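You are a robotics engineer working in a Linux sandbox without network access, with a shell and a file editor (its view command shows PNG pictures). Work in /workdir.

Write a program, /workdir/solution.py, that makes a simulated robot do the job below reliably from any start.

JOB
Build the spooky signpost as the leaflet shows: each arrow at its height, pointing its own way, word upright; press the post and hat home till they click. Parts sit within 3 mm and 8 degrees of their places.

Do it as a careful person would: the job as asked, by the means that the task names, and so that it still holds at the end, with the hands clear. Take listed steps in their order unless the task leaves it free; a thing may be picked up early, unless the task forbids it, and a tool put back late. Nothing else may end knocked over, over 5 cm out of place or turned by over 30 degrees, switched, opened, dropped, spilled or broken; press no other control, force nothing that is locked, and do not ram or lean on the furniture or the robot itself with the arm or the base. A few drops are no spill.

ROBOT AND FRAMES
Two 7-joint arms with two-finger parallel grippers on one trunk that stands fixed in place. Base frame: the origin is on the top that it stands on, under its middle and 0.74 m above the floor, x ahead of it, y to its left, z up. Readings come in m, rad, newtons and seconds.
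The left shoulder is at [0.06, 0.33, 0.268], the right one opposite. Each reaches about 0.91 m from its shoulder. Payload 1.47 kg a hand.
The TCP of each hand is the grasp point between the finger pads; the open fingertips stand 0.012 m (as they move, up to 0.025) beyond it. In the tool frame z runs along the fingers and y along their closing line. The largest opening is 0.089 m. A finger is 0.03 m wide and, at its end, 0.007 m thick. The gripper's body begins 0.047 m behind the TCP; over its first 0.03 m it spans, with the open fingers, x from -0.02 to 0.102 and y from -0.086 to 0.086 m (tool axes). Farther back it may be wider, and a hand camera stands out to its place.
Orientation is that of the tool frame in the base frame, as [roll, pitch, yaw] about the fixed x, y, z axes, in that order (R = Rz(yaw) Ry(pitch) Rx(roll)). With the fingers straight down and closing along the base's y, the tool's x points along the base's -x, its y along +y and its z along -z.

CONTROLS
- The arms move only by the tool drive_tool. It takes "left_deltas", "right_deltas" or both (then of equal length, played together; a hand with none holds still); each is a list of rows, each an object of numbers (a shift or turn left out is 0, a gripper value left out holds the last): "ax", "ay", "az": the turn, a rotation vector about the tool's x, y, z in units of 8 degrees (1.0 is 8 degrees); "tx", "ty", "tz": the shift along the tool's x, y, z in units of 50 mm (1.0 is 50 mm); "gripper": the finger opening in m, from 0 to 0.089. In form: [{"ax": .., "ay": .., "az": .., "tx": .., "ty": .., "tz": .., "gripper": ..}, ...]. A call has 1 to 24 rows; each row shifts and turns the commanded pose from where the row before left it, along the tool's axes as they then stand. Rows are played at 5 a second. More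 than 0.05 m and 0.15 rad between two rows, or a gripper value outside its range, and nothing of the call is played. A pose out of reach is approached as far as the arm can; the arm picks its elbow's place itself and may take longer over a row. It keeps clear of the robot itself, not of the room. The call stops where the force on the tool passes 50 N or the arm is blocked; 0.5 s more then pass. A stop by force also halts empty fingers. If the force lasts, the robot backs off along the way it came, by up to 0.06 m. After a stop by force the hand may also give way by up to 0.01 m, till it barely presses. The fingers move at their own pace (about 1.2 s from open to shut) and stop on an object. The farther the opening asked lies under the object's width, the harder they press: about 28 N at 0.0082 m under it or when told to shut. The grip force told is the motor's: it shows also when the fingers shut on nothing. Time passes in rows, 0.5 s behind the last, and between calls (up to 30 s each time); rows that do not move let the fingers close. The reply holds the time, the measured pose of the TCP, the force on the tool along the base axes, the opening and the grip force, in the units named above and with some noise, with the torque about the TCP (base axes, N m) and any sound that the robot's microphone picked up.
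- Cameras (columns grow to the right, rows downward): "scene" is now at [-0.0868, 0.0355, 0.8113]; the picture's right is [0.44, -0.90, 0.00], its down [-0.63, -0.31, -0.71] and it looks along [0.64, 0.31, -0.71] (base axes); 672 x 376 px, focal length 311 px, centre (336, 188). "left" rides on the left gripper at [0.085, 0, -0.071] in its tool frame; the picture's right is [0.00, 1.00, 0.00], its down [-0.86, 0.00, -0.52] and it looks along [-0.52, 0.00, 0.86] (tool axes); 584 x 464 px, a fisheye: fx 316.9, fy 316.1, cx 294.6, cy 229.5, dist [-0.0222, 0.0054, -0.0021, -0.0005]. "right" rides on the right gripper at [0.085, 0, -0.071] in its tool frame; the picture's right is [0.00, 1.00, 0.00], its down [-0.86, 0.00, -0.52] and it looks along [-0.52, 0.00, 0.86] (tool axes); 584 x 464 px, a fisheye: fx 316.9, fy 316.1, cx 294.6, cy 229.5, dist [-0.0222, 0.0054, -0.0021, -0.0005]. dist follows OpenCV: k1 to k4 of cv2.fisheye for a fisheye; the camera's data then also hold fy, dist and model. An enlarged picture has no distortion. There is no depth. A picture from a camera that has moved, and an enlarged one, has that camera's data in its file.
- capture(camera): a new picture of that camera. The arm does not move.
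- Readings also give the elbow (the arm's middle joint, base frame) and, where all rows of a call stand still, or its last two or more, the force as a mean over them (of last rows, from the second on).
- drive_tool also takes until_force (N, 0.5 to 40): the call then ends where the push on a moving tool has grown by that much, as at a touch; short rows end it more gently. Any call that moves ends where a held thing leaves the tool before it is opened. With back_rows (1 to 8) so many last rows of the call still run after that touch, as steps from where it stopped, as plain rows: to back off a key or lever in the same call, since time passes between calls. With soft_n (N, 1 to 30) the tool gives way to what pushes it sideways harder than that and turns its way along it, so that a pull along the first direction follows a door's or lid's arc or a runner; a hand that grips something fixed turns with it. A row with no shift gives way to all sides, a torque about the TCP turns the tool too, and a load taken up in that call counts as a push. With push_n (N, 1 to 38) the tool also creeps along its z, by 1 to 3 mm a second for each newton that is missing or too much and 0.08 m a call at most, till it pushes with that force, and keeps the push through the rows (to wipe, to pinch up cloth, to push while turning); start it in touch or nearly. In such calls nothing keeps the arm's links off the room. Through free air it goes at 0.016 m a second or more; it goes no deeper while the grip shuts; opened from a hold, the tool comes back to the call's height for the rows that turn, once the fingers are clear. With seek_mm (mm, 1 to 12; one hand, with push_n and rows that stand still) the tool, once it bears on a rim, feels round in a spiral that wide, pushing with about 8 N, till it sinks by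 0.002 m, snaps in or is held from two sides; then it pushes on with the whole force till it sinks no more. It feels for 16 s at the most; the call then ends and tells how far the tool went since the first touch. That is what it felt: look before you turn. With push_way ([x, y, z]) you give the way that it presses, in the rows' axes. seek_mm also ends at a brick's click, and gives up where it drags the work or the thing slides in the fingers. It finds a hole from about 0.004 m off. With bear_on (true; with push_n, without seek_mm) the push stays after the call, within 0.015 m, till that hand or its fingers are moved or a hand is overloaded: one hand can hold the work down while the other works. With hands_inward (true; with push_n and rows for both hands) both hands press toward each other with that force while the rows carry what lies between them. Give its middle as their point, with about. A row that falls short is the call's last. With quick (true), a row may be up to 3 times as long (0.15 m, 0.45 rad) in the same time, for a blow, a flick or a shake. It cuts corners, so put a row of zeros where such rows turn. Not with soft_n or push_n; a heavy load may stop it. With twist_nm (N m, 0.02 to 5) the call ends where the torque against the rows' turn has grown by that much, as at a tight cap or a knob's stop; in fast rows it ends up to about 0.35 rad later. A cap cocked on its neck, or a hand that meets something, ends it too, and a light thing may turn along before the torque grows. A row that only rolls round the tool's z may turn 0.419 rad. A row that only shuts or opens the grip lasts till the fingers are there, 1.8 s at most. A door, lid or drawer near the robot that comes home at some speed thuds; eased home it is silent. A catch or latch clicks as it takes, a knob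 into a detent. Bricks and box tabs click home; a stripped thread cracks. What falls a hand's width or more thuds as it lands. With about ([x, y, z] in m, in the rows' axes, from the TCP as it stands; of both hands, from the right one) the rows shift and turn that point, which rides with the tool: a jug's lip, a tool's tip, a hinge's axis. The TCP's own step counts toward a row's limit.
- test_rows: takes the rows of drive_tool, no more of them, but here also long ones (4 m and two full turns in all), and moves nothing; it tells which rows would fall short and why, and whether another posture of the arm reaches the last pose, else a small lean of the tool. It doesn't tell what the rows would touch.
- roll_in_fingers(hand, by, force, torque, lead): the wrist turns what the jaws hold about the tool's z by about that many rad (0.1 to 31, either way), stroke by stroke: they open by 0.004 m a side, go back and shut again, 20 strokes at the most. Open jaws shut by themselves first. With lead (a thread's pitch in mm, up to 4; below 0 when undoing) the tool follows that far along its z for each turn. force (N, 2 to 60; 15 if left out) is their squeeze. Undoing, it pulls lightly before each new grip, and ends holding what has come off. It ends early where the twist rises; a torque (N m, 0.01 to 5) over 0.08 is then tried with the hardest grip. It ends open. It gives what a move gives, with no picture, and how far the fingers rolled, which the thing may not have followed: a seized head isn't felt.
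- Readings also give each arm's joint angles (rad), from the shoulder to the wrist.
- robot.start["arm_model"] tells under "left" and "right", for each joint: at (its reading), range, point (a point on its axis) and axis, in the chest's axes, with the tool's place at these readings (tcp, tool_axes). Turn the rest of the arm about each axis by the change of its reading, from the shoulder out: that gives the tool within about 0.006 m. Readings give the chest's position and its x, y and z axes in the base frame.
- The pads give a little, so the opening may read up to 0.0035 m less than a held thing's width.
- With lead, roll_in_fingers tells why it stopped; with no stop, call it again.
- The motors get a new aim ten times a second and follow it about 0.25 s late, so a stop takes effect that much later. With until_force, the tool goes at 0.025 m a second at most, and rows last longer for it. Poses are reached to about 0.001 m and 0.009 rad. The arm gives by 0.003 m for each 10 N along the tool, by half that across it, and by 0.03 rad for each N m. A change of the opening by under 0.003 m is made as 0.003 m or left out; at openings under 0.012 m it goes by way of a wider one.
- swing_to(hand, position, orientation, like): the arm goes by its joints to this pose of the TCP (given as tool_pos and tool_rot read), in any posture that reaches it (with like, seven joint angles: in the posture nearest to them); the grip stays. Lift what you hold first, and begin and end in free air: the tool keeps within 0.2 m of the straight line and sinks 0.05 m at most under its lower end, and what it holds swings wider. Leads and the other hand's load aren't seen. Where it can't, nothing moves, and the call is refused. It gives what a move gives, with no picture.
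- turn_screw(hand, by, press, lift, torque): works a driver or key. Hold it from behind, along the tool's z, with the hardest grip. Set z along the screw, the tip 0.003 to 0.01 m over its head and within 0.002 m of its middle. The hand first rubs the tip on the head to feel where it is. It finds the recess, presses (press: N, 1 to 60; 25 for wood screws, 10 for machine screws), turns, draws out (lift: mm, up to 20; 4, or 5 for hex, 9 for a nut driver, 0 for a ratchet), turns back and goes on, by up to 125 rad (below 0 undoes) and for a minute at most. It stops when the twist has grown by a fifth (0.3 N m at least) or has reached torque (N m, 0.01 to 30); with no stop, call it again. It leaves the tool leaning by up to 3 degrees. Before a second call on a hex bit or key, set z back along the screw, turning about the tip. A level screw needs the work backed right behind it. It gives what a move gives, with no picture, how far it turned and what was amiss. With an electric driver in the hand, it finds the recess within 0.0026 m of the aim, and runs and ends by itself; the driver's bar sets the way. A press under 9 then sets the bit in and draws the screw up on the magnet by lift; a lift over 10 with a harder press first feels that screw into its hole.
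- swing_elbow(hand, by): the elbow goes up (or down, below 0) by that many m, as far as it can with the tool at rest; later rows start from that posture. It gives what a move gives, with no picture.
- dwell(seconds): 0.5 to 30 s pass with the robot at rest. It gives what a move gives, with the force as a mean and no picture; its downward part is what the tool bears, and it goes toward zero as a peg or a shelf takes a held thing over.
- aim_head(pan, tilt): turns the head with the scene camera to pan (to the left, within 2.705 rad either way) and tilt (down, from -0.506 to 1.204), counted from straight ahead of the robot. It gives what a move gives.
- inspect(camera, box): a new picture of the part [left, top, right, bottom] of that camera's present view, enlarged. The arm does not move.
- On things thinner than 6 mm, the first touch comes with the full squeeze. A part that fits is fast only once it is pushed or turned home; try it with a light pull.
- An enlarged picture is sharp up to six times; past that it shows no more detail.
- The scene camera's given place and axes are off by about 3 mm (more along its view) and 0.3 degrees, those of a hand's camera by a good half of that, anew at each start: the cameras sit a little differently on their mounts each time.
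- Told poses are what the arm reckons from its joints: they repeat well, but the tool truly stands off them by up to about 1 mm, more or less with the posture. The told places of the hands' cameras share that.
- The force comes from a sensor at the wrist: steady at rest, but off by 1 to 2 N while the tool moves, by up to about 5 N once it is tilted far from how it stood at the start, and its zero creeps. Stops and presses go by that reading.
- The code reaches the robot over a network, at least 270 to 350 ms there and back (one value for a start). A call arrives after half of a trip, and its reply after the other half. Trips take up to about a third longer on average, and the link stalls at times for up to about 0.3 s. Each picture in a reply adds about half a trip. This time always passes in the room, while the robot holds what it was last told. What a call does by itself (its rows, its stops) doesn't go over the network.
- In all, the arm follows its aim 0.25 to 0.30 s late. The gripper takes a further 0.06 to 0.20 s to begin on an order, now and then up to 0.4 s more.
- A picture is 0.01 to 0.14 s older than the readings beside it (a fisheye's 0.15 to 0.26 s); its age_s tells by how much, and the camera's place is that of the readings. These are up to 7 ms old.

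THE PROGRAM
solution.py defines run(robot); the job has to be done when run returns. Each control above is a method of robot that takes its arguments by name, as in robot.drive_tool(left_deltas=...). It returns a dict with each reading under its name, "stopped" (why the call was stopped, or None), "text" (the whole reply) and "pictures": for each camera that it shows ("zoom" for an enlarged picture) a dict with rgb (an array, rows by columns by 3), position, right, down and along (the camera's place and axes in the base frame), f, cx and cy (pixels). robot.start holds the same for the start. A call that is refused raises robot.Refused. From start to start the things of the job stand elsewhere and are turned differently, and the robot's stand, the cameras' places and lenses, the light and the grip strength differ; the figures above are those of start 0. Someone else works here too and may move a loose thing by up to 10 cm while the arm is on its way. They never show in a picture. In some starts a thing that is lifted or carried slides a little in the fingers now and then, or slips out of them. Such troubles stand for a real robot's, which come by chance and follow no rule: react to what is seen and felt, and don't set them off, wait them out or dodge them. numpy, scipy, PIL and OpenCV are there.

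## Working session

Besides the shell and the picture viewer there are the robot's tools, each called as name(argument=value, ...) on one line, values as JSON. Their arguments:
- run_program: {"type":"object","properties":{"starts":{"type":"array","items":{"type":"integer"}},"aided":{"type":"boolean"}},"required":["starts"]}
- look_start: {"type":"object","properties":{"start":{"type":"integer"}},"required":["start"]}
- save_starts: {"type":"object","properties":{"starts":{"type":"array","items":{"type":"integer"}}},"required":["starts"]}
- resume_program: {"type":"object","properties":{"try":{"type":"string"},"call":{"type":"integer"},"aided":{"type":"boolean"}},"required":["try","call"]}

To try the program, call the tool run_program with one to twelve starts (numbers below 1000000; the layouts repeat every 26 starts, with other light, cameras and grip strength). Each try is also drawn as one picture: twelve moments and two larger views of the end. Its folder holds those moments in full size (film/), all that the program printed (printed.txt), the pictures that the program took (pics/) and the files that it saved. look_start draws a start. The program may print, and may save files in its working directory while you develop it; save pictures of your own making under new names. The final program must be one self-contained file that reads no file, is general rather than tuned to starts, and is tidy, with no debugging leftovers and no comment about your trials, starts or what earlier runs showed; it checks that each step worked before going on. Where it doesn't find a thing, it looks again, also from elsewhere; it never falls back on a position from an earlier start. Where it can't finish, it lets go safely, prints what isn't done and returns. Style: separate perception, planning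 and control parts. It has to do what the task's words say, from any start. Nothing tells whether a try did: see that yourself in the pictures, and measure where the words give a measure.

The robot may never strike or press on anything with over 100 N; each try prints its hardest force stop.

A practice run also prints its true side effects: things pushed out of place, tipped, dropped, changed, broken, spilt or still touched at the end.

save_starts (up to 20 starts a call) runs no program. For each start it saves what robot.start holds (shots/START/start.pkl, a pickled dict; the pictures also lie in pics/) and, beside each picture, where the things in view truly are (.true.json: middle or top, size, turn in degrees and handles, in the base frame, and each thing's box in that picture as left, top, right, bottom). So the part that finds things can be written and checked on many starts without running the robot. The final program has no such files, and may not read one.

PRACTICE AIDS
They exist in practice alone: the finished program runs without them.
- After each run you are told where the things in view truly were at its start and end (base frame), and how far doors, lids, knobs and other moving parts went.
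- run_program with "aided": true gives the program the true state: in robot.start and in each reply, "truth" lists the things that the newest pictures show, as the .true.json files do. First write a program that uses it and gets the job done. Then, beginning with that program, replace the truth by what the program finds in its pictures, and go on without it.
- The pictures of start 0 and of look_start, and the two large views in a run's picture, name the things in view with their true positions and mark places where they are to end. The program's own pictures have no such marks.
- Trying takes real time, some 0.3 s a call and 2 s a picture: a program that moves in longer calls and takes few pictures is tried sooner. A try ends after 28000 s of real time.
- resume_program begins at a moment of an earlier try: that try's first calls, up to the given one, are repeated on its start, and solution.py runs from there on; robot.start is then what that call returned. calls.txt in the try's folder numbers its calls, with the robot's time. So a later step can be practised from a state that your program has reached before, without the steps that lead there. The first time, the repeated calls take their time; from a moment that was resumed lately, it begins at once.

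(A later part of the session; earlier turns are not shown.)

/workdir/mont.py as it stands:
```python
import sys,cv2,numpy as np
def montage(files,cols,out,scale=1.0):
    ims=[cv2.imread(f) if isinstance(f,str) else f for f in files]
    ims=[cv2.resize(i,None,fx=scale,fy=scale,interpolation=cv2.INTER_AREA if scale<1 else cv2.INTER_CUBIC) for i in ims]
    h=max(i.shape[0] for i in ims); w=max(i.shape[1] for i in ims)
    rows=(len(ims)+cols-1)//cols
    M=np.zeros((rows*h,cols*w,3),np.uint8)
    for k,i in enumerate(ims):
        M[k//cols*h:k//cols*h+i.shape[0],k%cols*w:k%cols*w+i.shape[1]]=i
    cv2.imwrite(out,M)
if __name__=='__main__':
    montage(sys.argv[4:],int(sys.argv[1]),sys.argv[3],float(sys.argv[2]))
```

```bash
cd /workdir && cat src/10_head.py src/20_kit.py
```

```text
"""Builds the spooky signpost with the left arm.

Parts of this file:
  geometry     poses and shapes
  the kit      the parts' dimensions and the leaflet's steps
  perception   finds parts in the hand camera's pictures and fits their shapes to the edges
  planning     reach, clearances, grips and paths
  control      moves, guarded moves and the gripper
  the job      fetches, fits and checks one part after the other

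Poses are 4 x 4 matrices in the base frame and lengths are metres, but shapes are written in millimetres.
"""
import itertools
import math
from dataclasses import dataclass, field

import cv2
import numpy as np
from scipy.spatial.transform import Rotation

MM = 0.001
DEG = math.pi / 180
X, Y, Z = np.eye(3)


# ======================================================================================== geometry

def pose(position=(0, 0, 0), turn=(0, 0, 0)):
    """The pose with this position and this rotation vector."""
    result = np.eye(4)
    result[:3, :3] = Rotation.from_rotvec(turn).as_matrix()
    result[:3, 3] = position
    return result


def frame(position, x_axis, z_axis):
    """The pose with this z axis and with its x axis as near as may be to the given one."""
    z_axis = unit(z_axis)
    y_axis = unit(np.cross(z_axis, x_axis))
    result = np.eye(4)
    result[:3] = np.column_stack([np.cross(y_axis, z_axis), y_axis, z_axis, position])
    return result


def unit(vectors):
    vectors = np.asarray(vectors, float)
    return vectors / (np.linalg.norm(vectors, axis=-1, keepdims=True) + 1e-12)


def inverse(a):
    result = np.eye(4)
    result[:3, :3] = a[:3, :3].T
    result[:3, 3] = -a[:3, :3].T @ a[:3, 3]
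    return result


def apply(a, points):
    return np.asarray(points) @ a[:3, :3].T + a[:3, 3]


def shifted(a, shift):
    result = a.copy()
    result[:3, 3] += shift
    return result


def turned(a, turn, pivot):
    """The pose turned by a rotation vector about a point, both given in the outer frame."""
    return pose(pivot, turn) @ shifted(a, -np.asarray(pivot))


def turn_between(a, b):
    """The rotation vector, in the axes of a, that leads from a to b."""
    return Rotation.from_matrix(a[:3, :3].T @ b[:3, :3]).as_rotvec()


def swing(a, b):
    """The shortest rotation vector that takes direction a to direction b."""
    return unit(np.cross(a, b)) * angle(a, b)


def angle(a, b):
    return math.acos(np.clip(unit(a) @ unit(b), -1, 1))


def distance(a, b):
    return float(np.linalg.norm(a[:3, 3] - b[:3, 3]))


def wrap(turn):
    return (turn + math.pi) % (2 * math.pi) - math.pi


def boxy(*sections, at=(0, 0)):
    """A skin through rectangles, each given as (half length, half width, height)."""
    corners = ((1, 1), (-1, 1), (-1, -1), (1, -1))
    return np.array([[(at[0] + i * a, at[1] + j * b, z) for i, j in corners] for a, b, z in sections], float)


def square(*profile, at=(0, 0)):
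    """A skin through squares, each given as (half side, height)."""
    return boxy(*[(half, half, z) for half, z in profile], at=at)


def rounded(*profile, at=(0, 0), sides=32):
    """A skin through circles, each given as (radius, height)."""
    turns = np.arange(sides) * 2 * math.pi / sides
    return np.array([np.column_stack([at[0] + r * np.cos(turns), at[1] + r * np.sin(turns), np.full(sides, z)])
                     for r, z in profile])


def plate(corners, half_thickness):
    """The skin of an upright plate with these (x, z) corners, listed clockwise."""
    corners = np.array(corners, float)
    middle = np.tile(corners.mean(0), (len(corners), 1))
    layers = ((middle, -1), (corners, -1), (corners, 1), (middle, 1))
    return np.array([[(x, side * half_thickness, z) for x, z in layer] for layer, side in layers])


class Shape:
    """A solid made of skins, with points along its edges (for vision) and on its faces (for clearances).

    A skin runs from the bottom outward, upward and inward; where it ends as it began, it is a ring.
    """

    def __init__(self, *skins, edge_step=0.8, face_step=3.0):
        quads, normals, edges = [], [], []
        for skin in skins:
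            ahead = np.roll(skin, -1, 1)
            quad = np.stack([skin[:-1], ahead[:-1], ahead[1:], skin[1:]], 2)
            normal = unit(np.cross(quad[:, :, 2] - quad[:, :, 0], quad[:, :, 3] - quad[:, :, 1]))
            for i, j in np.ndindex(normal.shape[:2]):
                edges.append((skin[i, j], skin[i + 1, j], normal[i, j], normal[i, j - 1]))
                if i > 0 or np.allclose(skin[0], skin[-1]):
                    edges.append((skin[i, j], ahead[i, j], normal[i, j], normal[i - 1, j]))
            quads.append(quad.reshape(-1, 4, 3))
            normals.append(normal.reshape(-1, 3))
        self.quads, self.normals = np.concatenate(quads) * MM, np.concatenate(normals)
        rows = []
        for a, b, left, right in edges:
            if left @ right < 0.9999:
                count = max(1, round(np.linalg.norm(b - a) / edge_step))
                rows += [((a + (b - a) * (k + 0.5) / count) * MM, unit(b - a), left, right) for k in range(count)]
        self.edge_points, self.edge_ways, self.left_normals, self.right_normals = np.array(rows).transpose(1, 0, 2)
        self.creased = np.sum(self.left_normals * self.right_normals, 1) < math.cos(50 * DEG)
        self.cloud, self.cloud_normals = self._cover(face_step * MM)
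        self.low, self.high = self.cloud.min(0), self.cloud.max(0)
        self.middle = (self.low + self.high) / 2

    def _cover(self, step):
        points, normals = [], []
        for (a, b, c, d), normal in zip(self.quads, self.normals):
            across = np.linspace(0, 1, 2 + int(max(np.linalg.norm(b - a), np.linalg.norm(c - d)) / step))
            along = np.linspace(0, 1, 2 + int(np.linalg.norm(d - a) / step))
            s, t = (grid.reshape(-1, 1) for grid in np.meshgrid(across, along))
            points.append((a + (b - a) * s) * (1 - t) + (d + (c - d) * s) * t)
            normals.append(np.tile(normal, (len(s), 1)))
        points, normals = np.concatenate(points), np.concatenate(normals)
        _, kept = np.unique(np.round(points / (step / 2)), axis=0, return_index=True)
        return points[kept], normals[kept]


# ========================================================================================= the kit

ARROW = Shape(square((6.5, 0), (12, 0), (12, 20), (6.5, 20), (6.5, 0)),
              plate([(11, 0), (11, 20), (68, 20), (80, 10.5), (80, 9.5), (68, 0)], 2.5))
RING = Shape(rounded((8.9, 0), (13.5, 0), (13.5, 9.5), (13, 10), (9.4, 10), (8.9, 9.5), (8.9, 0)))
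POST = Shape(square((0, 0), (6, 0), (6, 50), (11, 50), (11, 58), (6, 58), (6, 172), (3.5, 178), (0, 178)))
BASE = Shape(boxy((0, 0, 0), (66, 49, 0), (66, 49, 22), (6.4, 6.4, 22), (6.4, 6.4, 8), (0, 0, 8)),
             rounded((3.2, 22), (3.2, 28), (2, 29), (0, 29), at=(38, -24), sides=16), face_step=5)


def fingertip(opening):
    """How far the fingertips stand beyond the TCP."""
    return -30.3 * MM + math.sqrt((55 * MM) ** 2 - (opening / 2 - 8.5 * MM) ** 2)


BOXES_IN_VIEW = 9


def hand_boxes(opening):
    """The hand as boxes (low corner, high corner) in the tool frame; the camera sees the first BOXES_IN_VIEW."""
    y, tip = opening / 2 / MM, fingertip(opening) / MM
    finger = [((-16, y, tip - 40), (16, y + 7.5, tip)),
              ((-9, y + 7, tip - 45), (9, y + 14, tip - 9)),
              ((-14, y + 2, -52), (14, y + 18, tip - 40)),
              ((-9, y + 14, -82), (9, 56 + 0.72 * y, tip - 46))]
    mirrored = [((x0, -y1, z0), (x1, -y0, z1)) for (x0, y0, z0), (x1, y1, z1) in finger]
    body = [((-25, -53, -85), (30, 53, -48)), ((-33, -52, -148), (37, 52, -85)), ((-56, -17, -123), (-30, 17, -84)),
            ((72, -15, -106), (109, 15, -66)), ((36, -6, -130), (80, 6, -90)), ((-39, -39, -180), (39, 54, -148))]
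    return np.array(finger + mirrored + body) * MM
```

```bash
cd /workdir && cat src/30_camera.py; cat off.py; cat dims.py
```

```text
# ====================================================================================== perception

class Picture:
    """A picture with its camera's pose (x right, y down, z along the view) and the hand as it stood."""

    def __init__(self, rgb, camera, lens, tool=None, opening=0.0):
        self.rgb, self.camera, self.lens, self.tool, self.opening = rgb, camera, lens, tool, opening
        self._slopes, self._fields = None, {}

    @property
    def eye(self):
        return self.camera[:3, 3]

    def project(self, points):
        local = apply(inverse(self.camera), points)
        flat = local[..., :2] / np.maximum(local[..., 2:], 1e-4)
        if 'dist' in self.lens:
            radius = np.linalg.norm(flat, axis=-1, keepdims=True) + 1e-12
            off_axis = np.arctan(radius)
            flat = flat / radius * off_axis * np.polyval([*self.lens['dist'][::-1], 1], off_axis ** 2)
        return flat * (self.lens['f'], self.lens.get('fy', self.lens['f'])) + (self.lens['cx'], self.lens['cy'])

    def on_plane(self, pixel, point, normal=Z):
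        """Where the ray through a pixel of an undistorted picture meets a plane."""
        flat = (np.asarray(pixel, float) - (self.lens['cx'], self.lens['cy'])) / self.lens['f']
        ray = self.camera[:3, :3] @ (*flat, 1)
        return self.eye + ray * ((point - self.eye) @ normal) / (ray @ normal)

    def scale(self, point):
        """Pixels to the metre at a point."""
        return self.lens['f'] / max(apply(inverse(self.camera), point)[2], 0.02)

    def inside(self, pixels, border=3):
        height, width = self.rgb.shape[:2]
        return np.all((pixels >= border) & (pixels < (width - border, height - border)), -1)

    def slopes(self):
        """Each colour's slope to the right and downward, in units of the picture's grain."""
        if self._slopes is None:
            tone = cv2.GaussianBlur(np.sqrt(self.rgb.astype(np.float32) + 6), (0, 0), 1.1)
            right, down = cv2.Sobel(tone, -1, 1, 0) / 8, cv2.Sobel(tone, -1, 0, 1) / 8
            size = np.sqrt(np.sum(right ** 2 + down ** 2, 2))
            grain = max(np.percentile(size[size > 0], 35), 0.012)
            self._slopes = right / grain, down / grain
        return self._slopes

    def edge_field(self, blur):
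        """Strength times cosine and sine of twice the edges' direction, spread over so many pixels."""
        blur = max(1, round(blur))
        if blur not in self._fields:
            right, down = self.slopes()
            xx, yy, xy = np.sum(right * right, 2), np.sum(down * down, 2), np.sum(right * down, 2)
            weight = 1 / (xx + yy + 36)
            self._fields[blur] = [cv2.GaussianBlur(part * weight, (0, 0), blur) for part in (xx - yy, 2 * xy)]
        return self._fields[blur]


@dataclass
class Fit:
    """A part's pose as fitted, with the share of its edges that the pictures confirm."""
    pose: np.ndarray
    score: float = 0.0


def sample(image, pixels):
    pixels = np.asarray(pixels, np.float32)
    return cv2.remap(image, pixels[..., 0], pixels[..., 1], cv2.INTER_LINEAR, borderMode=cv2.BORDER_REPLICATE)


def behind_shape(points, eye, shape, place):
    """Which points the shape hides from the eye."""
    back = inverse(place)
    points, eye = apply(back, points), apply(back, eye)
    quads = shape.quads[np.sum(shape.normals * (eye - shape.quads[:, 0]), 1) > 0] - eye
    normals = np.cross(quads[:, 2] - quads[:, 0], quads[:, 3] - quads[:, 1])
    fences = np.cross(quads, np.roll(quads, -1, 1))
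    rays = points - eye
    within = np.all((rays @ fences.reshape(-1, 3).T).reshape(len(rays), -1, 4) <= 1e-14, 2)
    share = np.sum(normals * quads[:, 0], 1) / np.minimum(rays @ normals.T, -1e-15)
    return np.any(within & (share < 1 - 0.4 * MM / np.linalg.norm(rays, axis=1, keepdims=True)), 1)


def behind_hand(points, picture):
    """Which points the fingers or the gripper's body hide."""
    if picture.tool is None:
        return np.zeros(len(points), bool)
    back = inverse(picture.tool)
    eye = apply(back, picture.eye)
    rays = (apply(back, points) - eye)[:, None] + 1e-12
    boxes = hand_boxes(picture.opening)[:BOXES_IN_VIEW]
    first, second = (boxes[:, 0] - 0.6 * MM - eye) / rays, (boxes[:, 1] + 0.6 * MM - eye) / rays
    enter, leave = np.minimum(first, second).max(2), np.maximum(first, second).min(2)
    return np.any((enter < leave) & (enter > 0) & (enter < 1), 1)


def visible(points, picture, things):
    """Which points the picture shows, with the hand and these (shape, pose) things in the way."""
    shown = picture.inside(picture.project(points)) & ~behind_hand(points, picture)
    for shape, place in things:
        if shown.any():
            shown[shown] = ~behind_shape(points[shown], picture.eye, shape, place)
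    return shown


def outline(picture, shape, place, others=(), most=260):
    """Points (in the shape's frame) on the edges that the picture should show, their pixels and their normals."""
    toward = apply(inverse(place), picture.eye) - shape.edge_points
    left, right = np.sum(toward * shape.left_normals, 1) > 0, np.sum(toward * shape.right_normals, 1) > 0
    chosen = np.flatnonzero((left != right) | (left & right & shape.creased))
    chosen = chosen[picture.inside(picture.project(apply(place, shape.edge_points[chosen])))]
    if len(chosen) > most:
        chosen = chosen[np.linspace(0, len(chosen) - 1, most).astype(int)]
    chosen = chosen[visible(apply(place, shape.edge_points[chosen]), picture, [(shape, place), *others])]
    points = shape.edge_points[chosen]
    pixels = picture.project(apply(place, points))
    way = picture.project(apply(place, points + shape.edge_ways[chosen] * MM)) - pixels
    clear = np.linalg.norm(way, axis=1) > 0.3 * MM * picture.scale(apply(place, shape.middle))
    return points[clear], pixels[clear], unit(way[clear, ::-1] * (1, -1))


def find_edges(picture, pixels, normals, span):
    """For each pixel, how far along its normal the likeliest edge lies, and how clear (0 to 1) it is."""
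    steps = np.arange(-math.ceil(span) - 1, math.ceil(span) + 1.1, 0.5 if span < 8 else 1.0)
    line = pixels[:, None] + steps[:, None] * normals[:, None]
    sideways = (normals[:, ::-1] * (1, -1))[:, None]
    right, down = (sum(sample(slope, line + k * sideways) for k in (-2, 0, 2)) / 3 for slope in picture.slopes())
    across = np.linalg.norm(right * normals[:, None, :1] + down * normals[:, None, 1:], axis=2)
    along = np.linalg.norm(right * sideways[..., :1] + down * sideways[..., 1:], axis=2)
    before, size, after = across[:, :-2], across[:, 1:-1], across[:, 2:]
    peaks = (size >= before) & (size > after) & (size > 1.5 * along[:, 1:-1])
    best = np.argmax(peaks * size ** 2 / (size ** 2 + 25) * size ** 0.25 * np.exp(-(steps[1:-1] / span) ** 2), 1)
    before, size, after, peak = (a[np.arange(len(best)), best] for a in (before, size, after, peaks))
    nudge = np.clip((before - after) / np.minimum(2 * (before - 2 * size + after), -1e-9), -0.5, 0.5)
    return steps[1:-1][best] + nudge * (steps[1] - steps[0]), peak * size ** 4 / (size ** 4 + 2.5 ** 4)


def edge_terms(picture, shape, place, others, span):
    """A function of (part's pose, camera's pose) that gives the weighted misfits to the edges found."""
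    points, pixels, normals = outline(picture, shape, place, others)
    if len(points) == 0:
        return lambda part, camera: np.zeros(0), np.zeros(0)
    offsets, clearness = find_edges(picture, pixels, normals, span)
    found = pixels + offsets[:, None] * normals

    def misfit(part, camera):
        return np.sum((picture.project(apply(picture.camera @ inverse(camera) @ part, points)) - found) * normals, 1)
    return misfit, clearness


def robust_step(misfit, weights, loose, centre, span):
    """The parameters that best cancel the misfits; outliers count little, and a prior draws them to centre."""
    count = len(loose)
    base = misfit(np.zeros(count))
    slopes = np.column_stack([(misfit(np.eye(count)[k] * 1e-5) - base) / 1e-5 for k in range(count)])
    prior, step = np.diag(1 / np.square(loose)), np.zeros(count)
    for width in (span, span / 2, span / 3, span / 4):
        left = base + slopes @ step
        width = max(width, 0.6)
        trust = weights / (1 + (left / width) ** 2) ** 2 / (2 * width) ** 2
        step = np.linalg.solve(slopes.T @ (slopes * trust[:, None]) + prior, prior @ centre - slopes.T @ (base * trust))
    return step


def nudged(place, pivot, step):
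    return shifted(turned(place, step[3:6], pivot), step[:3])


def agreement(pictures, shape, place, others=()):
    """The share of the shape's edges that the pictures show where they should be."""
    hits = []
    for picture in pictures:
        _, pixels, normals = outline(picture, shape, place, others)
        if len(pixels):
            allowed = max(1.2, shape.rough * picture.scale(apply(place, shape.middle)))
            offsets, clearness = find_edges(picture, pixels, normals, 1.5 * allowed)
            hits += list(clearness * np.exp(-(offsets / allowed) ** 4))
    return float(np.sum(hits) / max(len(hits), 30))


def refine(pictures, shape, place, loose, others=(), spans=(2.0, 1.4, 1.0, 0.6, 0.4, 0.3), anchor=None):
    """Moves a pose till the shape's edges lie on those in the pictures.

    loose tells how far it may stray from the anchor, along and about the base axes. Spans are in millimetres.
    """
    anchor = place if anchor is None else anchor
    for span in spans:
        pivot = apply(place, shape.middle)
        pixels = max(2.0, max(span * MM, 1.5 * shape.rough) * pictures[-1].scale(pivot))
        terms = [edge_terms(picture, shape, place, others, pixels) for picture in pictures]
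        centre = np.r_[apply(anchor, shape.middle) - pivot, place[:3, :3] @ turn_between(place, anchor)]

        def misfit(step):
            moved = nudged(place, pivot, step)
            return np.concatenate([term(moved, picture.camera) for (term, _), picture in zip(terms, pictures)])
        place = nudged(place, pivot, robust_step(misfit, np.concatenate([w for _, w in terms]), loose, centre, pixels))
    return Fit(place, agreement(pictures, shape, place, others))


def slide(picture, shape, place, reach, others=(), normal=Z):
    """Shifts a pose by up to reach, in the plane with this normal, to where its outline matches best."""
    _, pixels, normals = outline(picture, shape, place, others, most=120)
    if len(pixels) < 12:
        return Fit(place, -1.0)
    middle = apply(place, shape.middle)
    scale = picture.scale(middle)
    blur = max(1.0, 0.7 * MM * scale)
    stride = max(1, int(blur / 1.5))
    steps = np.arange(-int(reach * scale / stride), int(reach * scale / stride) + 1) * stride
    shifts = np.stack(np.meshgrid(steps, steps), -1).reshape(-1, 2)
    cosine, sine = (sample(part, pixels[:, None] + shifts) for part in picture.edge_field(blur))
    match = ((normals[:, 0] ** 2 - normals[:, 1] ** 2) @ cosine + (2 * normals[:, 0] * normals[:, 1]) @ sine)
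    best = np.argmax(match)
    moved = picture.on_plane(picture.project(middle) + shifts[best], middle, normal)
    return Fit(shifted(place, moved - middle), float(match[best] / max(len(pixels), 30)))


def locate(pictures, shape, guesses, reach, loose, others=(), normal=Z, tries=3):
    """The best fit that starts from one of the guessed poses, shifted by up to reach."""
    starts = sorted((slide(pictures[-1], shape, guess, reach, others, normal) for guess in guesses),
                    key=lambda fit: -fit.score)
    return max((refine(pictures, shape, start.pose, loose, others) for start in starts[:tries]),
               key=lambda fit: fit.score)
from sol import *
import sol, json, cam as C
from mont import montage
np.set_printoptions(precision=2,suppress=True,linewidth=160)
def loadpic(png,fix=np.eye(4),hand=None):
    d=C.load(png);cam=frame(d['position'],d['right'],d['along'])
    return Picture(d['rgb'],cam@fix,{k:d[k] for k in('f','fy','cx','cy','dist') if k in d},*(hand or ()))
def draw(pic,things,gamma=0.7,others=()):
    im=(255*(pic.rgb[:,:,::-1]/255.)**gamma).astype(np.uint8).copy()
    for sh,pl in things:
        _,px,_=outline(pic,sh,pl,others,most=400)
        for p in px: cv2.circle(im,(int(round(p[0]*16)),int(round(p[1]*16))),12,(0,0,255),-1,cv2.LINE_AA,4)
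    return im
def show(T,ref=np.eye(4)):
    A=inverse(ref)@T
    return '%s ypr %s'%(A[:3,3]*1000,Rotation.from_matrix(A[:3,:3]).as_euler('ZYX',degrees=True))
from off import *
from scipy.optimize import least_squares
import time
D='runs/007_start0/'
K=pose((.545,.42,0),(0,0,50*DEG))
Shape.rough=0.3*MM
mk={'arrow':(lambda p:Shape(square((p[0],0),(p[1],0),(p[1],p[2]),(p[0],p[2]),(p[0],0)),plate([(11,0),(11,p[2]),(p[3],p[2]),(p[4],p[2]/2+p[6]),(p[4],p[2]/2-p[6]),(p[3],0)],p[5]),face_step=20),[6.5,12,20,68,80,2.5,.5],(.116,-.074,.006),['arrow0','arrow1','arrow2']),
 'ring':(lambda p:Shape(rounded((p[0],0),(p[1],0),(p[1],p[2]-p[3]),(p[1]-p[3],p[2]),(p[0]+p[3],p[2]),(p[0],p[2]-p[3]),(p[0],0)),face_step=20),[8.9,13.5,10,.5],(.019,-.079,.006),['ring0','ring1','ring2']),
 'post':(lambda p:Shape(square((0,0),(p[0],0),(p[0],p[1]),(11,p[1]),(11,p[2]),(6,p[2]),(6,p[3]),(p[4],178),(0,178)),face_step=20),[6,50,58,172,3.5],(-.12,.075,.006),['posttop0','posttop1','post','postfoot']),
 'base':(lambda p:Shape(boxy((0,0,0),(66,49,0),(66,49,22),(p[0],p[0],22),(p[0],p[0],8),(0,0,8)),rounded((p[1],22),(p[1],p[2]),(p[3],29),(0,29),at=(p[4],p[5]),sides=16),face_step=20),[6.4,3.2,28,2,38,-24],(0,0,.006),['base0','base1','base2','post'])}
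ims=[]
for n,(f,p,pos,names) in mk.items():
    pics=[loadpic(D+x+'.png') for x in names];sh=f(p);t=time.time()
    fits=[locate([pc],sh,[K@pose(pos)],.004,[.002]*3+[.05]*3) for pc in pics]
    for x,ft,pc in zip(names,fits,pics): print(x,show(ft.pose,K),round(ft.score,2));ims.append(draw(pc,[(sh,ft.pose)]))
    print(time.time()-t)
montage(ims[:12],4,'v/a.png',0.8)
```

```bash
cd /workdir && cat cam.py lib0.py mont.py; ls runs runs/*/ | head -120
```

```text
import numpy as np, cv2, json, math
def load(png):
    d=json.load(open(png[:-4]+'.json'))
    for k in ('position','right','down','along','dist'):
        if k in d:d[k]=np.array(d[k])
    d['rgb']=cv2.imread(png)[:,:,::-1].copy()
    return d
def project(c,P):
    P=np.asarray(P,float)-c['position']
    x,y,z=P@c['right'],P@c['down'],P@c['along']
    if c.get('model')=='fisheye':
        r=np.hypot(x,y)+1e-12;th=np.arctan2(r,z);k=c['dist'];t2=th*th
        td=th*(1+t2*(k[0]+t2*(k[1]+t2*(k[2]+t2*k[3]))))
        return np.stack([c['f']*td*x/r+c['cx'],c['fy']*td*y/r+c['cy']],-1)
    return np.stack([c['f']*x/z+c['cx'],c.get('fy',c['f'])*y/z+c['cy']],-1)
def ray(c,uv):
    uv=np.asarray(uv,float)
    x=(uv[...,0]-c['cx'])/c['f'];y=(uv[...,1]-c['cy'])/c.get('fy',c['f'])
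    if c.get('model')=='fisheye':
        td=np.hypot(x,y)+1e-12;th=td.copy();k=c['dist']
        for _ in range(8):
            t2=th*th;th=td/(1+t2*(k[0]+t2*(k[1]+t2*(k[2]+t2*k[3]))))
        x,y,z=np.sin(th)*x/td,np.sin(th)*y/td,np.cos(th)
    else: z=np.ones_like(x)
    d=x[...,None]*c['right']+y[...,None]*c['down']+z[...,None]*c['along']
    return d/np.linalg.norm(d,axis=-1,keepdims=True)
def onz(c,uv,z):
    d=ray(c,uv);return c['position']+d*((z-c['position'][2])/d[...,2])[...,None]
def rectify(c,o,ex,ey,w,h):
    g=np.asarray(o)+np.arange(w)[None,:,None]*np.asarray(ex)+np.arange(h)[:,None,None]*np.asarray(ey)
    uv=project(c,g).astype(np.float32)
    return cv2.remap(c['rgb'],uv[...,0],uv[...,1],cv2.INTER_CUBIC)
def truth(s):
    th={}
    for c in ['scene','left','right']:
        for t in json.load(open(f'shots/{s}/pics/000_{c}.true.json'))['things']:
            th[(t['name'],tuple(t['centre']))]=t
    return list(th.values())
def kit(T):
    b=[t for t in T if t['name']=='signpost base'][0];y=math.radians(b['yaw'])
    K=np.array([[math.cos(y),-math.sin(y),0],[math.sin(y),math.cos(y),0],[0,0,1]])
    return np.array(b['centre'][:2]+[0]),K,b['yaw']
import numpy as np, pickle, math
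from scipy.spatial.transform import Rotation as Rot
def rpy(r): return Rot.from_euler('xyz',r).as_matrix()
def down(yaw):
    """tool z down, tool x along heading yaw"""
    c,s=math.cos(yaw),math.sin(yaw)
    return np.array([[c,s,0],[s,-c,0],[0,0,-1.]])
class Arm:
    def __init__(s,robot,hand,last=None):
        s.r=robot;s.h=hand;s.last=last or robot.start
    @property
    def p(s): return np.array(s.last[s.h+'_tool_pos'])
    @property
    def R(s): return rpy(s.last[s.h+'_tool_rot'])
    def rows(s,p,R,step=0.04,ang=0.13,grip=None,p0=None,R0=None):
        p0=s.p if p0 is None else p0;R0=s.R if R0 is None else R0
        p=np.array(p,float)
        rv=Rot.from_matrix(R0.T@R).as_rotvec()
        n=max(1,int(math.ceil(max(np.linalg.norm(p-p0)/step,np.linalg.norm(rv)/ang))))
        out=[]
        for i in range(n):
            Ri=R0@Rot.from_rotvec(rv*i/n).as_matrix()
            t=Ri.T@(p-p0)/n/0.05; a=rv/n/math.radians(8)
            d=dict(tx=t[0],ty=t[1],tz=t[2],ax=a[0],ay=a[1],az=a[2])
            d={k:float(v) for k,v in d.items()}
            if grip is not None:d['gripper']=grip
            out.append(d)
        return out
    def drive(s,rows,**k):
        s.last=s.r.drive_tool(**{s.h+'_deltas':rows},**k);return s.last
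    def go(s,p,R=None,step=0.04,grip=None,**k):
        R=s.R if R is None else R
        rows=s.rows(p,R,step=step,grip=grip)
        for i in range(0,len(rows),24):
            r=s.drive(rows[i:i+24],**k)
            if r['stopped']: print('STOP',r['stopped']);break
        print('go',np.round(p,4),'err',np.round((s.p-p)*1000,1),np.round(np.degrees(Rot.from_matrix(R.T@s.R).as_rotvec()),2),'F',r[s.h+'_force'],'w',r[s.h+'_grip_width'],'q',r[s.h+'_joint angles'],'t',r['time'])
        return r
    def heading(s):
        """tool x heading, unwrapped about the arm's heading"""
        R=s.R;p=s.p
        a=math.atan2(p[1]-(0.33 if s.h=='left' else -0.33),p[0]-0.06)
        y=math.atan2(R[1,0],R[0,0]);q=s.last[s.h+'_joint angles'][6]
        return y+2*math.pi*round((a+q-y)/(2*math.pi))
    def roll_to(s,yaw):
        d=yaw-s.heading();n=max(1,int(math.ceil(abs(d)/0.4)))
        r=s.drive([dict(az=-d/n/math.radians(8))]*n)
        print('roll',r['stopped'],r[s.h+'_tool_rot'],r[s.h+'_joint angles'],r['time'])
def project(c,P):
    P=np.asarray(P,float)-c['position']
    x,y,z=P@c['right'],P@c['down'],P@c['along']
    if c.get('model')=='fisheye':
        r=np.hypot(x,y)+1e-12;th=np.arctan2(r,z);k=c['dist'];t2=th*th
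        td=th*(1+t2*(k[0]+t2*(k[1]+t2*(k[2]+t2*k[3]))))
        return np.stack([c['f']*td*x/r+c['cx'],c['fy']*td*y/r+c['cy']],-1)
    return np.stack([c['f']*x/z+c['cx'],c.get('fy',c['f'])*y/z+c['cy']],-1)
def camof(A):
    c=dict(A.r.start['pictures'][A.h]);p0=np.array(A.r.start[A.h+'_tool_pos']);R0=rpy(A.r.start[A.h+'_tool_rot'])
    D=A.R@R0.T
    c['position']=A.p+D@(c['position']-p0)
    for k in('right','down','along'):c[k]=D@c[k]
    return c
def zoom(A,P,rad,tag=''):
    c=camof(A);uv=project(c,P);h=max(49,317*rad/np.linalg.norm(P-c['position']))
    u=np.clip(uv[0],h,584-h);v=np.clip(uv[1],h,464-h)
    r=A.r.inspect(camera=A.h,box=[int(u-h),int(v-h),int(u+h),int(v+h)])
    import cv2,json
    z=r['pictures']['zoom'];cv2.imwrite(tag+'.png',z['rgb'][:,:,::-1])
    d={k:(v.tolist() if hasattr(v,'tolist') else v) for k,v in z.items() if k!='rgb'};d['tcp']=A.last[A.h+'_tool_pos'];d['rot']=A.last[A.h+'_tool_rot'];d['w']=A.last[A.h+'_grip_width']
    json.dump(d,open(tag+'.json','w'))
    return r
def lookpose(P,yaw,off,dist,tilt=0):
    """camera sees P at angle off from tool z"""
    R=down(yaw)@Rot.from_euler('y',-tilt).as_matrix()
    d=np.array([-math.sin(off),0,math.cos(off)])
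    return P-R@(np.array([0.085,0,-0.071])+dist*d),R
def visit(A,p,R,yaw,safe=0.26):
    q=A.p.copy();q[2]=max(q[2],safe);A.go(q,down(A.heading()));A.roll_to(yaw)
    A.go([p[0],p[1],max(p[2],safe)],down(yaw));A.go(p,R);A.drive([{}]*2)
import sys,cv2,numpy as np
def montage(files,cols,out,scale=1.0):
    ims=[cv2.imread(f) if isinstance(f,str) else f for f in files]
    ims=[cv2.resize(i,None,fx=scale,fy=scale,interpolation=cv2.INTER_AREA if scale<1 else cv2.INTER_CUBIC) for i in ims]
    h=max(i.shape[0] for i in ims); w=max(i.shape[1] for i in ims)
    rows=(len(ims)+cols-1)//cols
    M=np.zeros((rows*h,cols*w,3),np.uint8)
    for k,i in enumerate(ims):
        M[k//cols*h:k//cols*h+i.shape[0],k%cols*w:k%cols*w+i.shape[1]]=i
    cv2.imwrite(out,M)
if __name__=='__main__':
    montage(sys.argv[4:],int(sys.argv[1]),sys.argv[3],float(sys.argv[2]))
runs:
002_start1
004_start0
005_start0
006_start0
007_start0
008_start0
009_start0
010_start0
011_start0

runs/002_start1/:
pics

runs/004_start0/:
calls.txt
film
film.png
pics
printed.txt
solution.py

runs/005_start0/:
calls.txt
film
film.png
pics
printed.txt
solution.py

runs/006_start0/:
arrow0.png
calls.txt
film
film.png
pics
printed.txt
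solution.py

runs/007_start0/:
arrow0.json
arrow0.png
arrow1.json
arrow1.png
arrow2.json
arrow2.png
base0.json
base0.png
base1.json
base1.png
base2.json
base2.png
calls.txt
film
film.png
hat0.json
hat0.png
hat1.json
hat1.png
hat2.json
hat2.png
pics
post.json
post.png
postfoot.json
postfoot.png
posttop0.json
posttop0.png
posttop1.json
posttop1.png
printed.txt
pump0.json
pump0.png
pump1.json
pump1.png
pump2.json
pump2.png
ring0.json
ring0.png
ring1.json
ring1.png
ring2.json
ring2.png
solution.py

runs/008_start0/:
back0.json
back0.png
back0_L.json
back0z.json
back0z.png
back27.json
back27.png
back27_L.json
back27z.json
back27z.png
back50.json
back50.png
back50_L.json
back50z.json
back50z.png
back89.json
back89.png
back89_L.json
back89z.json
back89z.png
calls.txt
film
film.png
front0.json
front0.png
front0_L.json
front0z.json
front0z.png
pics
printed.txt
side27.json
side27.png
side27_L.json
side27z.json
```

View /workdir/start0/pics/000_scene.png

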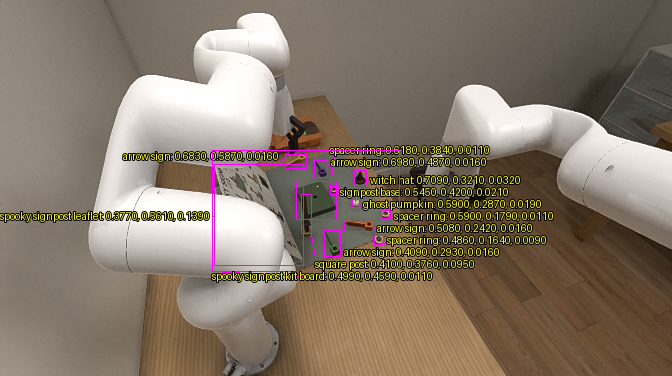

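```bash
cd /workdir && D=runs/007_start0; python3 mont.py 6 0.55 v/a.png $D/hat0.png $D/hat1.png $D/hat2.png $D/pump0.png $D/pump1.png $D/pump2.png $D/ring0.png $D/ring1.png $D/ring2.png $D/arrow0.png $D/arrow1.png $D/arrow2.png $D/base0.png $D/base1.png $D/base2.png $D/post.png $D/posttop0.png $D/postfoot.png; ls runs/010_start0 runs/005_start0/pics runs/009_start0 runs/011_start0; cat shots/0/pics/000_scene.true.json | head -80
```

```text
runs/005_start0/pics:
000_left.json
000_left.png
000_right.json
000_right.png
000_scene.json
000_scene.png
005_left.json
005_left.png
007_left.json
007_left.png
010_left.json
010_left.png
011_zoom.json
011_zoom.png
012_zoom.json
012_zoom.png
014_left.json
014_left.png
015_zoom.json
015_zoom.png
016_zoom.json
016_zoom.png
019_left.json
019_left.png
020_zoom.json
020_zoom.png
021_zoom.json
021_zoom.png

runs/009_start0:
back27.json
back27.png
back27_L.json
back89.json
back89.png
back89_L.json
calls.txt
film
film.png
front0.json
front0.png
front0_L.json
pics
printed.txt
side27.json
side27.png
side27_L.json
solution.py

runs/010_start0:
calls.txt
film
film.png
hat_hand.json
hat_hand.png
hat_side.json
hat_side.png
hat_side_L.json
hat_under.json
hat_under.png
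hat_under_L.json
pics
post_hand.json
post_hand.png
post_in.json
post_in.png
post_over.json
post_over.png
post_side.json
post_side.png
post_side_L.json
post_touch.json
post_touch.png
printed.txt
pump_hand.json
pump_hand.png
pump_side.json
pump_side.png
pump_side_L.json
pump_under.json
pump_under.png
pump_under_L.json
solution.py

runs/011_start0:
calls.txt
film
film.png
pics
printed.txt
solution.py
{"time_s": 0.0, "things": [{"name": "signpost base", "centre": [0.545, 0.42, 0.021], "size": [0.132, 0.098, 0.029], "yaw": 50.0, "tilt": 0, "foot_top_z": [0.006, 0.035], "box": [296, 181, 336, 219]}, {"name": "ghost pumpkin", "centre": [0.59, 0.287, 0.019], "size": [0.028, 0.028, 0.025], "yaw": 106.0, "tilt": 0, "foot_top_z": [0.006, 0.031], "box": [352, 199, 359, 207]}, {"name": "arrow sign", "centre": [0.409, 0.293, 0.016], "size": [0.092, 0.024, 0.02], "yaw": 49.0, "tilt": 0, "foot_top_z": [0.006, 0.026], "box": [324, 230, 340, 256]}, {"name": "spacer ring", "centre": [0.59, 0.179, 0.011], "size": [0.027, 0.027, 0.01], "yaw": -32.0, "tilt": 0, "foot_top_z": [0.006, 0.016], "box": [381, 210, 390, 218]}, {"name": "arrow sign", "centre": [0.698, 0.487, 0.016], "size": [0.092, 0.024, 0.02], "yaw": 50.0, "tilt": 0, "foot_top_z": [0.006, 0.026], "box": [314, 160, 327, 177]}, {"name": "spacer ring", "centre": [0.486, 0.164, 0.009], "size": [0.027, 0.027, 0.01], "yaw": -60.0, "tilt": 21, "foot_top_z": [-0.002, 0.02], "box": [374, 235, 383, 244]}, {"name": "arrow sign", "centre": [0.508, 0.242, 0.016], "size": [0.092, 0.024, 0.02], "yaw": 106.0, "tilt": 0, "foot_top_z": [0.006, 0.026], "box": [344, 221, 373, 231]}, {"name": "spacer ring", "centre": [0.618, 0.384, 0.011], "size": [0.027, 0.027, 0.01], "yaw": 126.0, "tilt": 0, "foot_top_z": [0.006, 0.016], "box": [330, 186, 338, 194]},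 {"name": "arrow sign", "centre": [0.683, 0.587, 0.016], "size": [0.092, 0.024, 0.02], "yaw": 155.0, "tilt": 0, "foot_top_z": [0.006, 0.026], "box": [285, 154, 306, 168]}, {"name": "square post", "centre": [0.41, 0.376, 0.095], "size": [0.022, 0.022, 0.178], "yaw": 50.0, "tilt": 0, "foot_top_z": [0.006, 0.184], "box": [301, 194, 311, 233]}, {"name": "witch hat", "centre": [0.709, 0.321, 0.032], "size": [0.046, 0.046, 0.052], "yaw": -93.0, "tilt": 0, "foot_top_z": [0.006, 0.058], "box": [354, 170, 366, 185]}, {"name": "spooky signpost leaflet", "centre": [0.377, 0.561, 0.139], "size": [0.42, 0.193, 0.265], "yaw": 50.0, "tilt": 0, "foot_top_z": [0.006, 0.271], "box": [214, 164, 303, 265]}, {"name": "spooky signpost kit board", "centre": [0.499, 0.459, 0.011], "size": [0.46, 0.52, 0.022], "yaw": 50.0, "tilt": 0, "foot_top_z": [0.0, 0.022], "box": [212, 150, 399, 271]}]}
```

View /workdir/v/a.png

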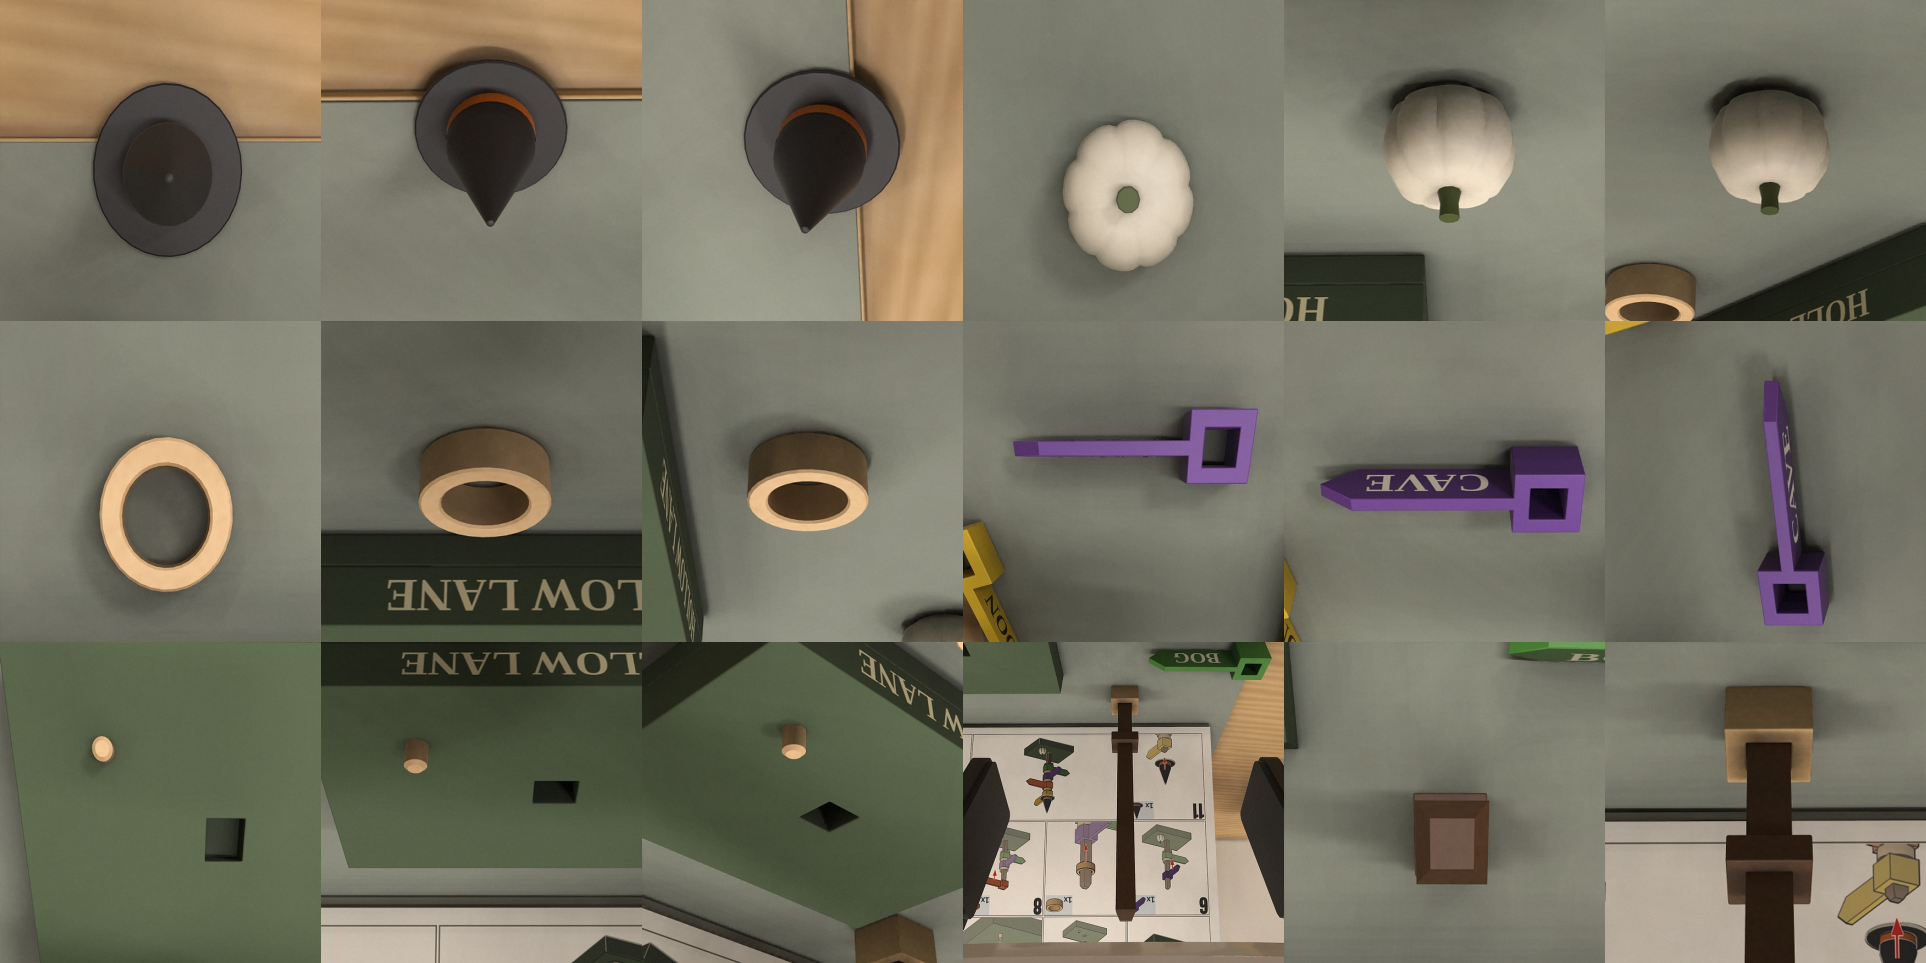

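```bash
cd /workdir && D=runs/010_start0; python3 mont.py 4 0.8 v/a.png $D/hat_hand.png $D/hat_side.png $D/hat_under.png $D/pump_hand.png $D/pump_side.png $D/pump_under.png $D/post_hand.png $D/post_side.png $D/post_over.png $D/post_touch.png $D/post_in.png; D=runs/005_start0/pics; python3 mont.py 3 1 v/b.png $D/010_left.png $D/011_zoom.png $D/012_zoom.png $D/014_left.png $D/015_zoom.png $D/016_zoom.png
```

```text
(no output)
```

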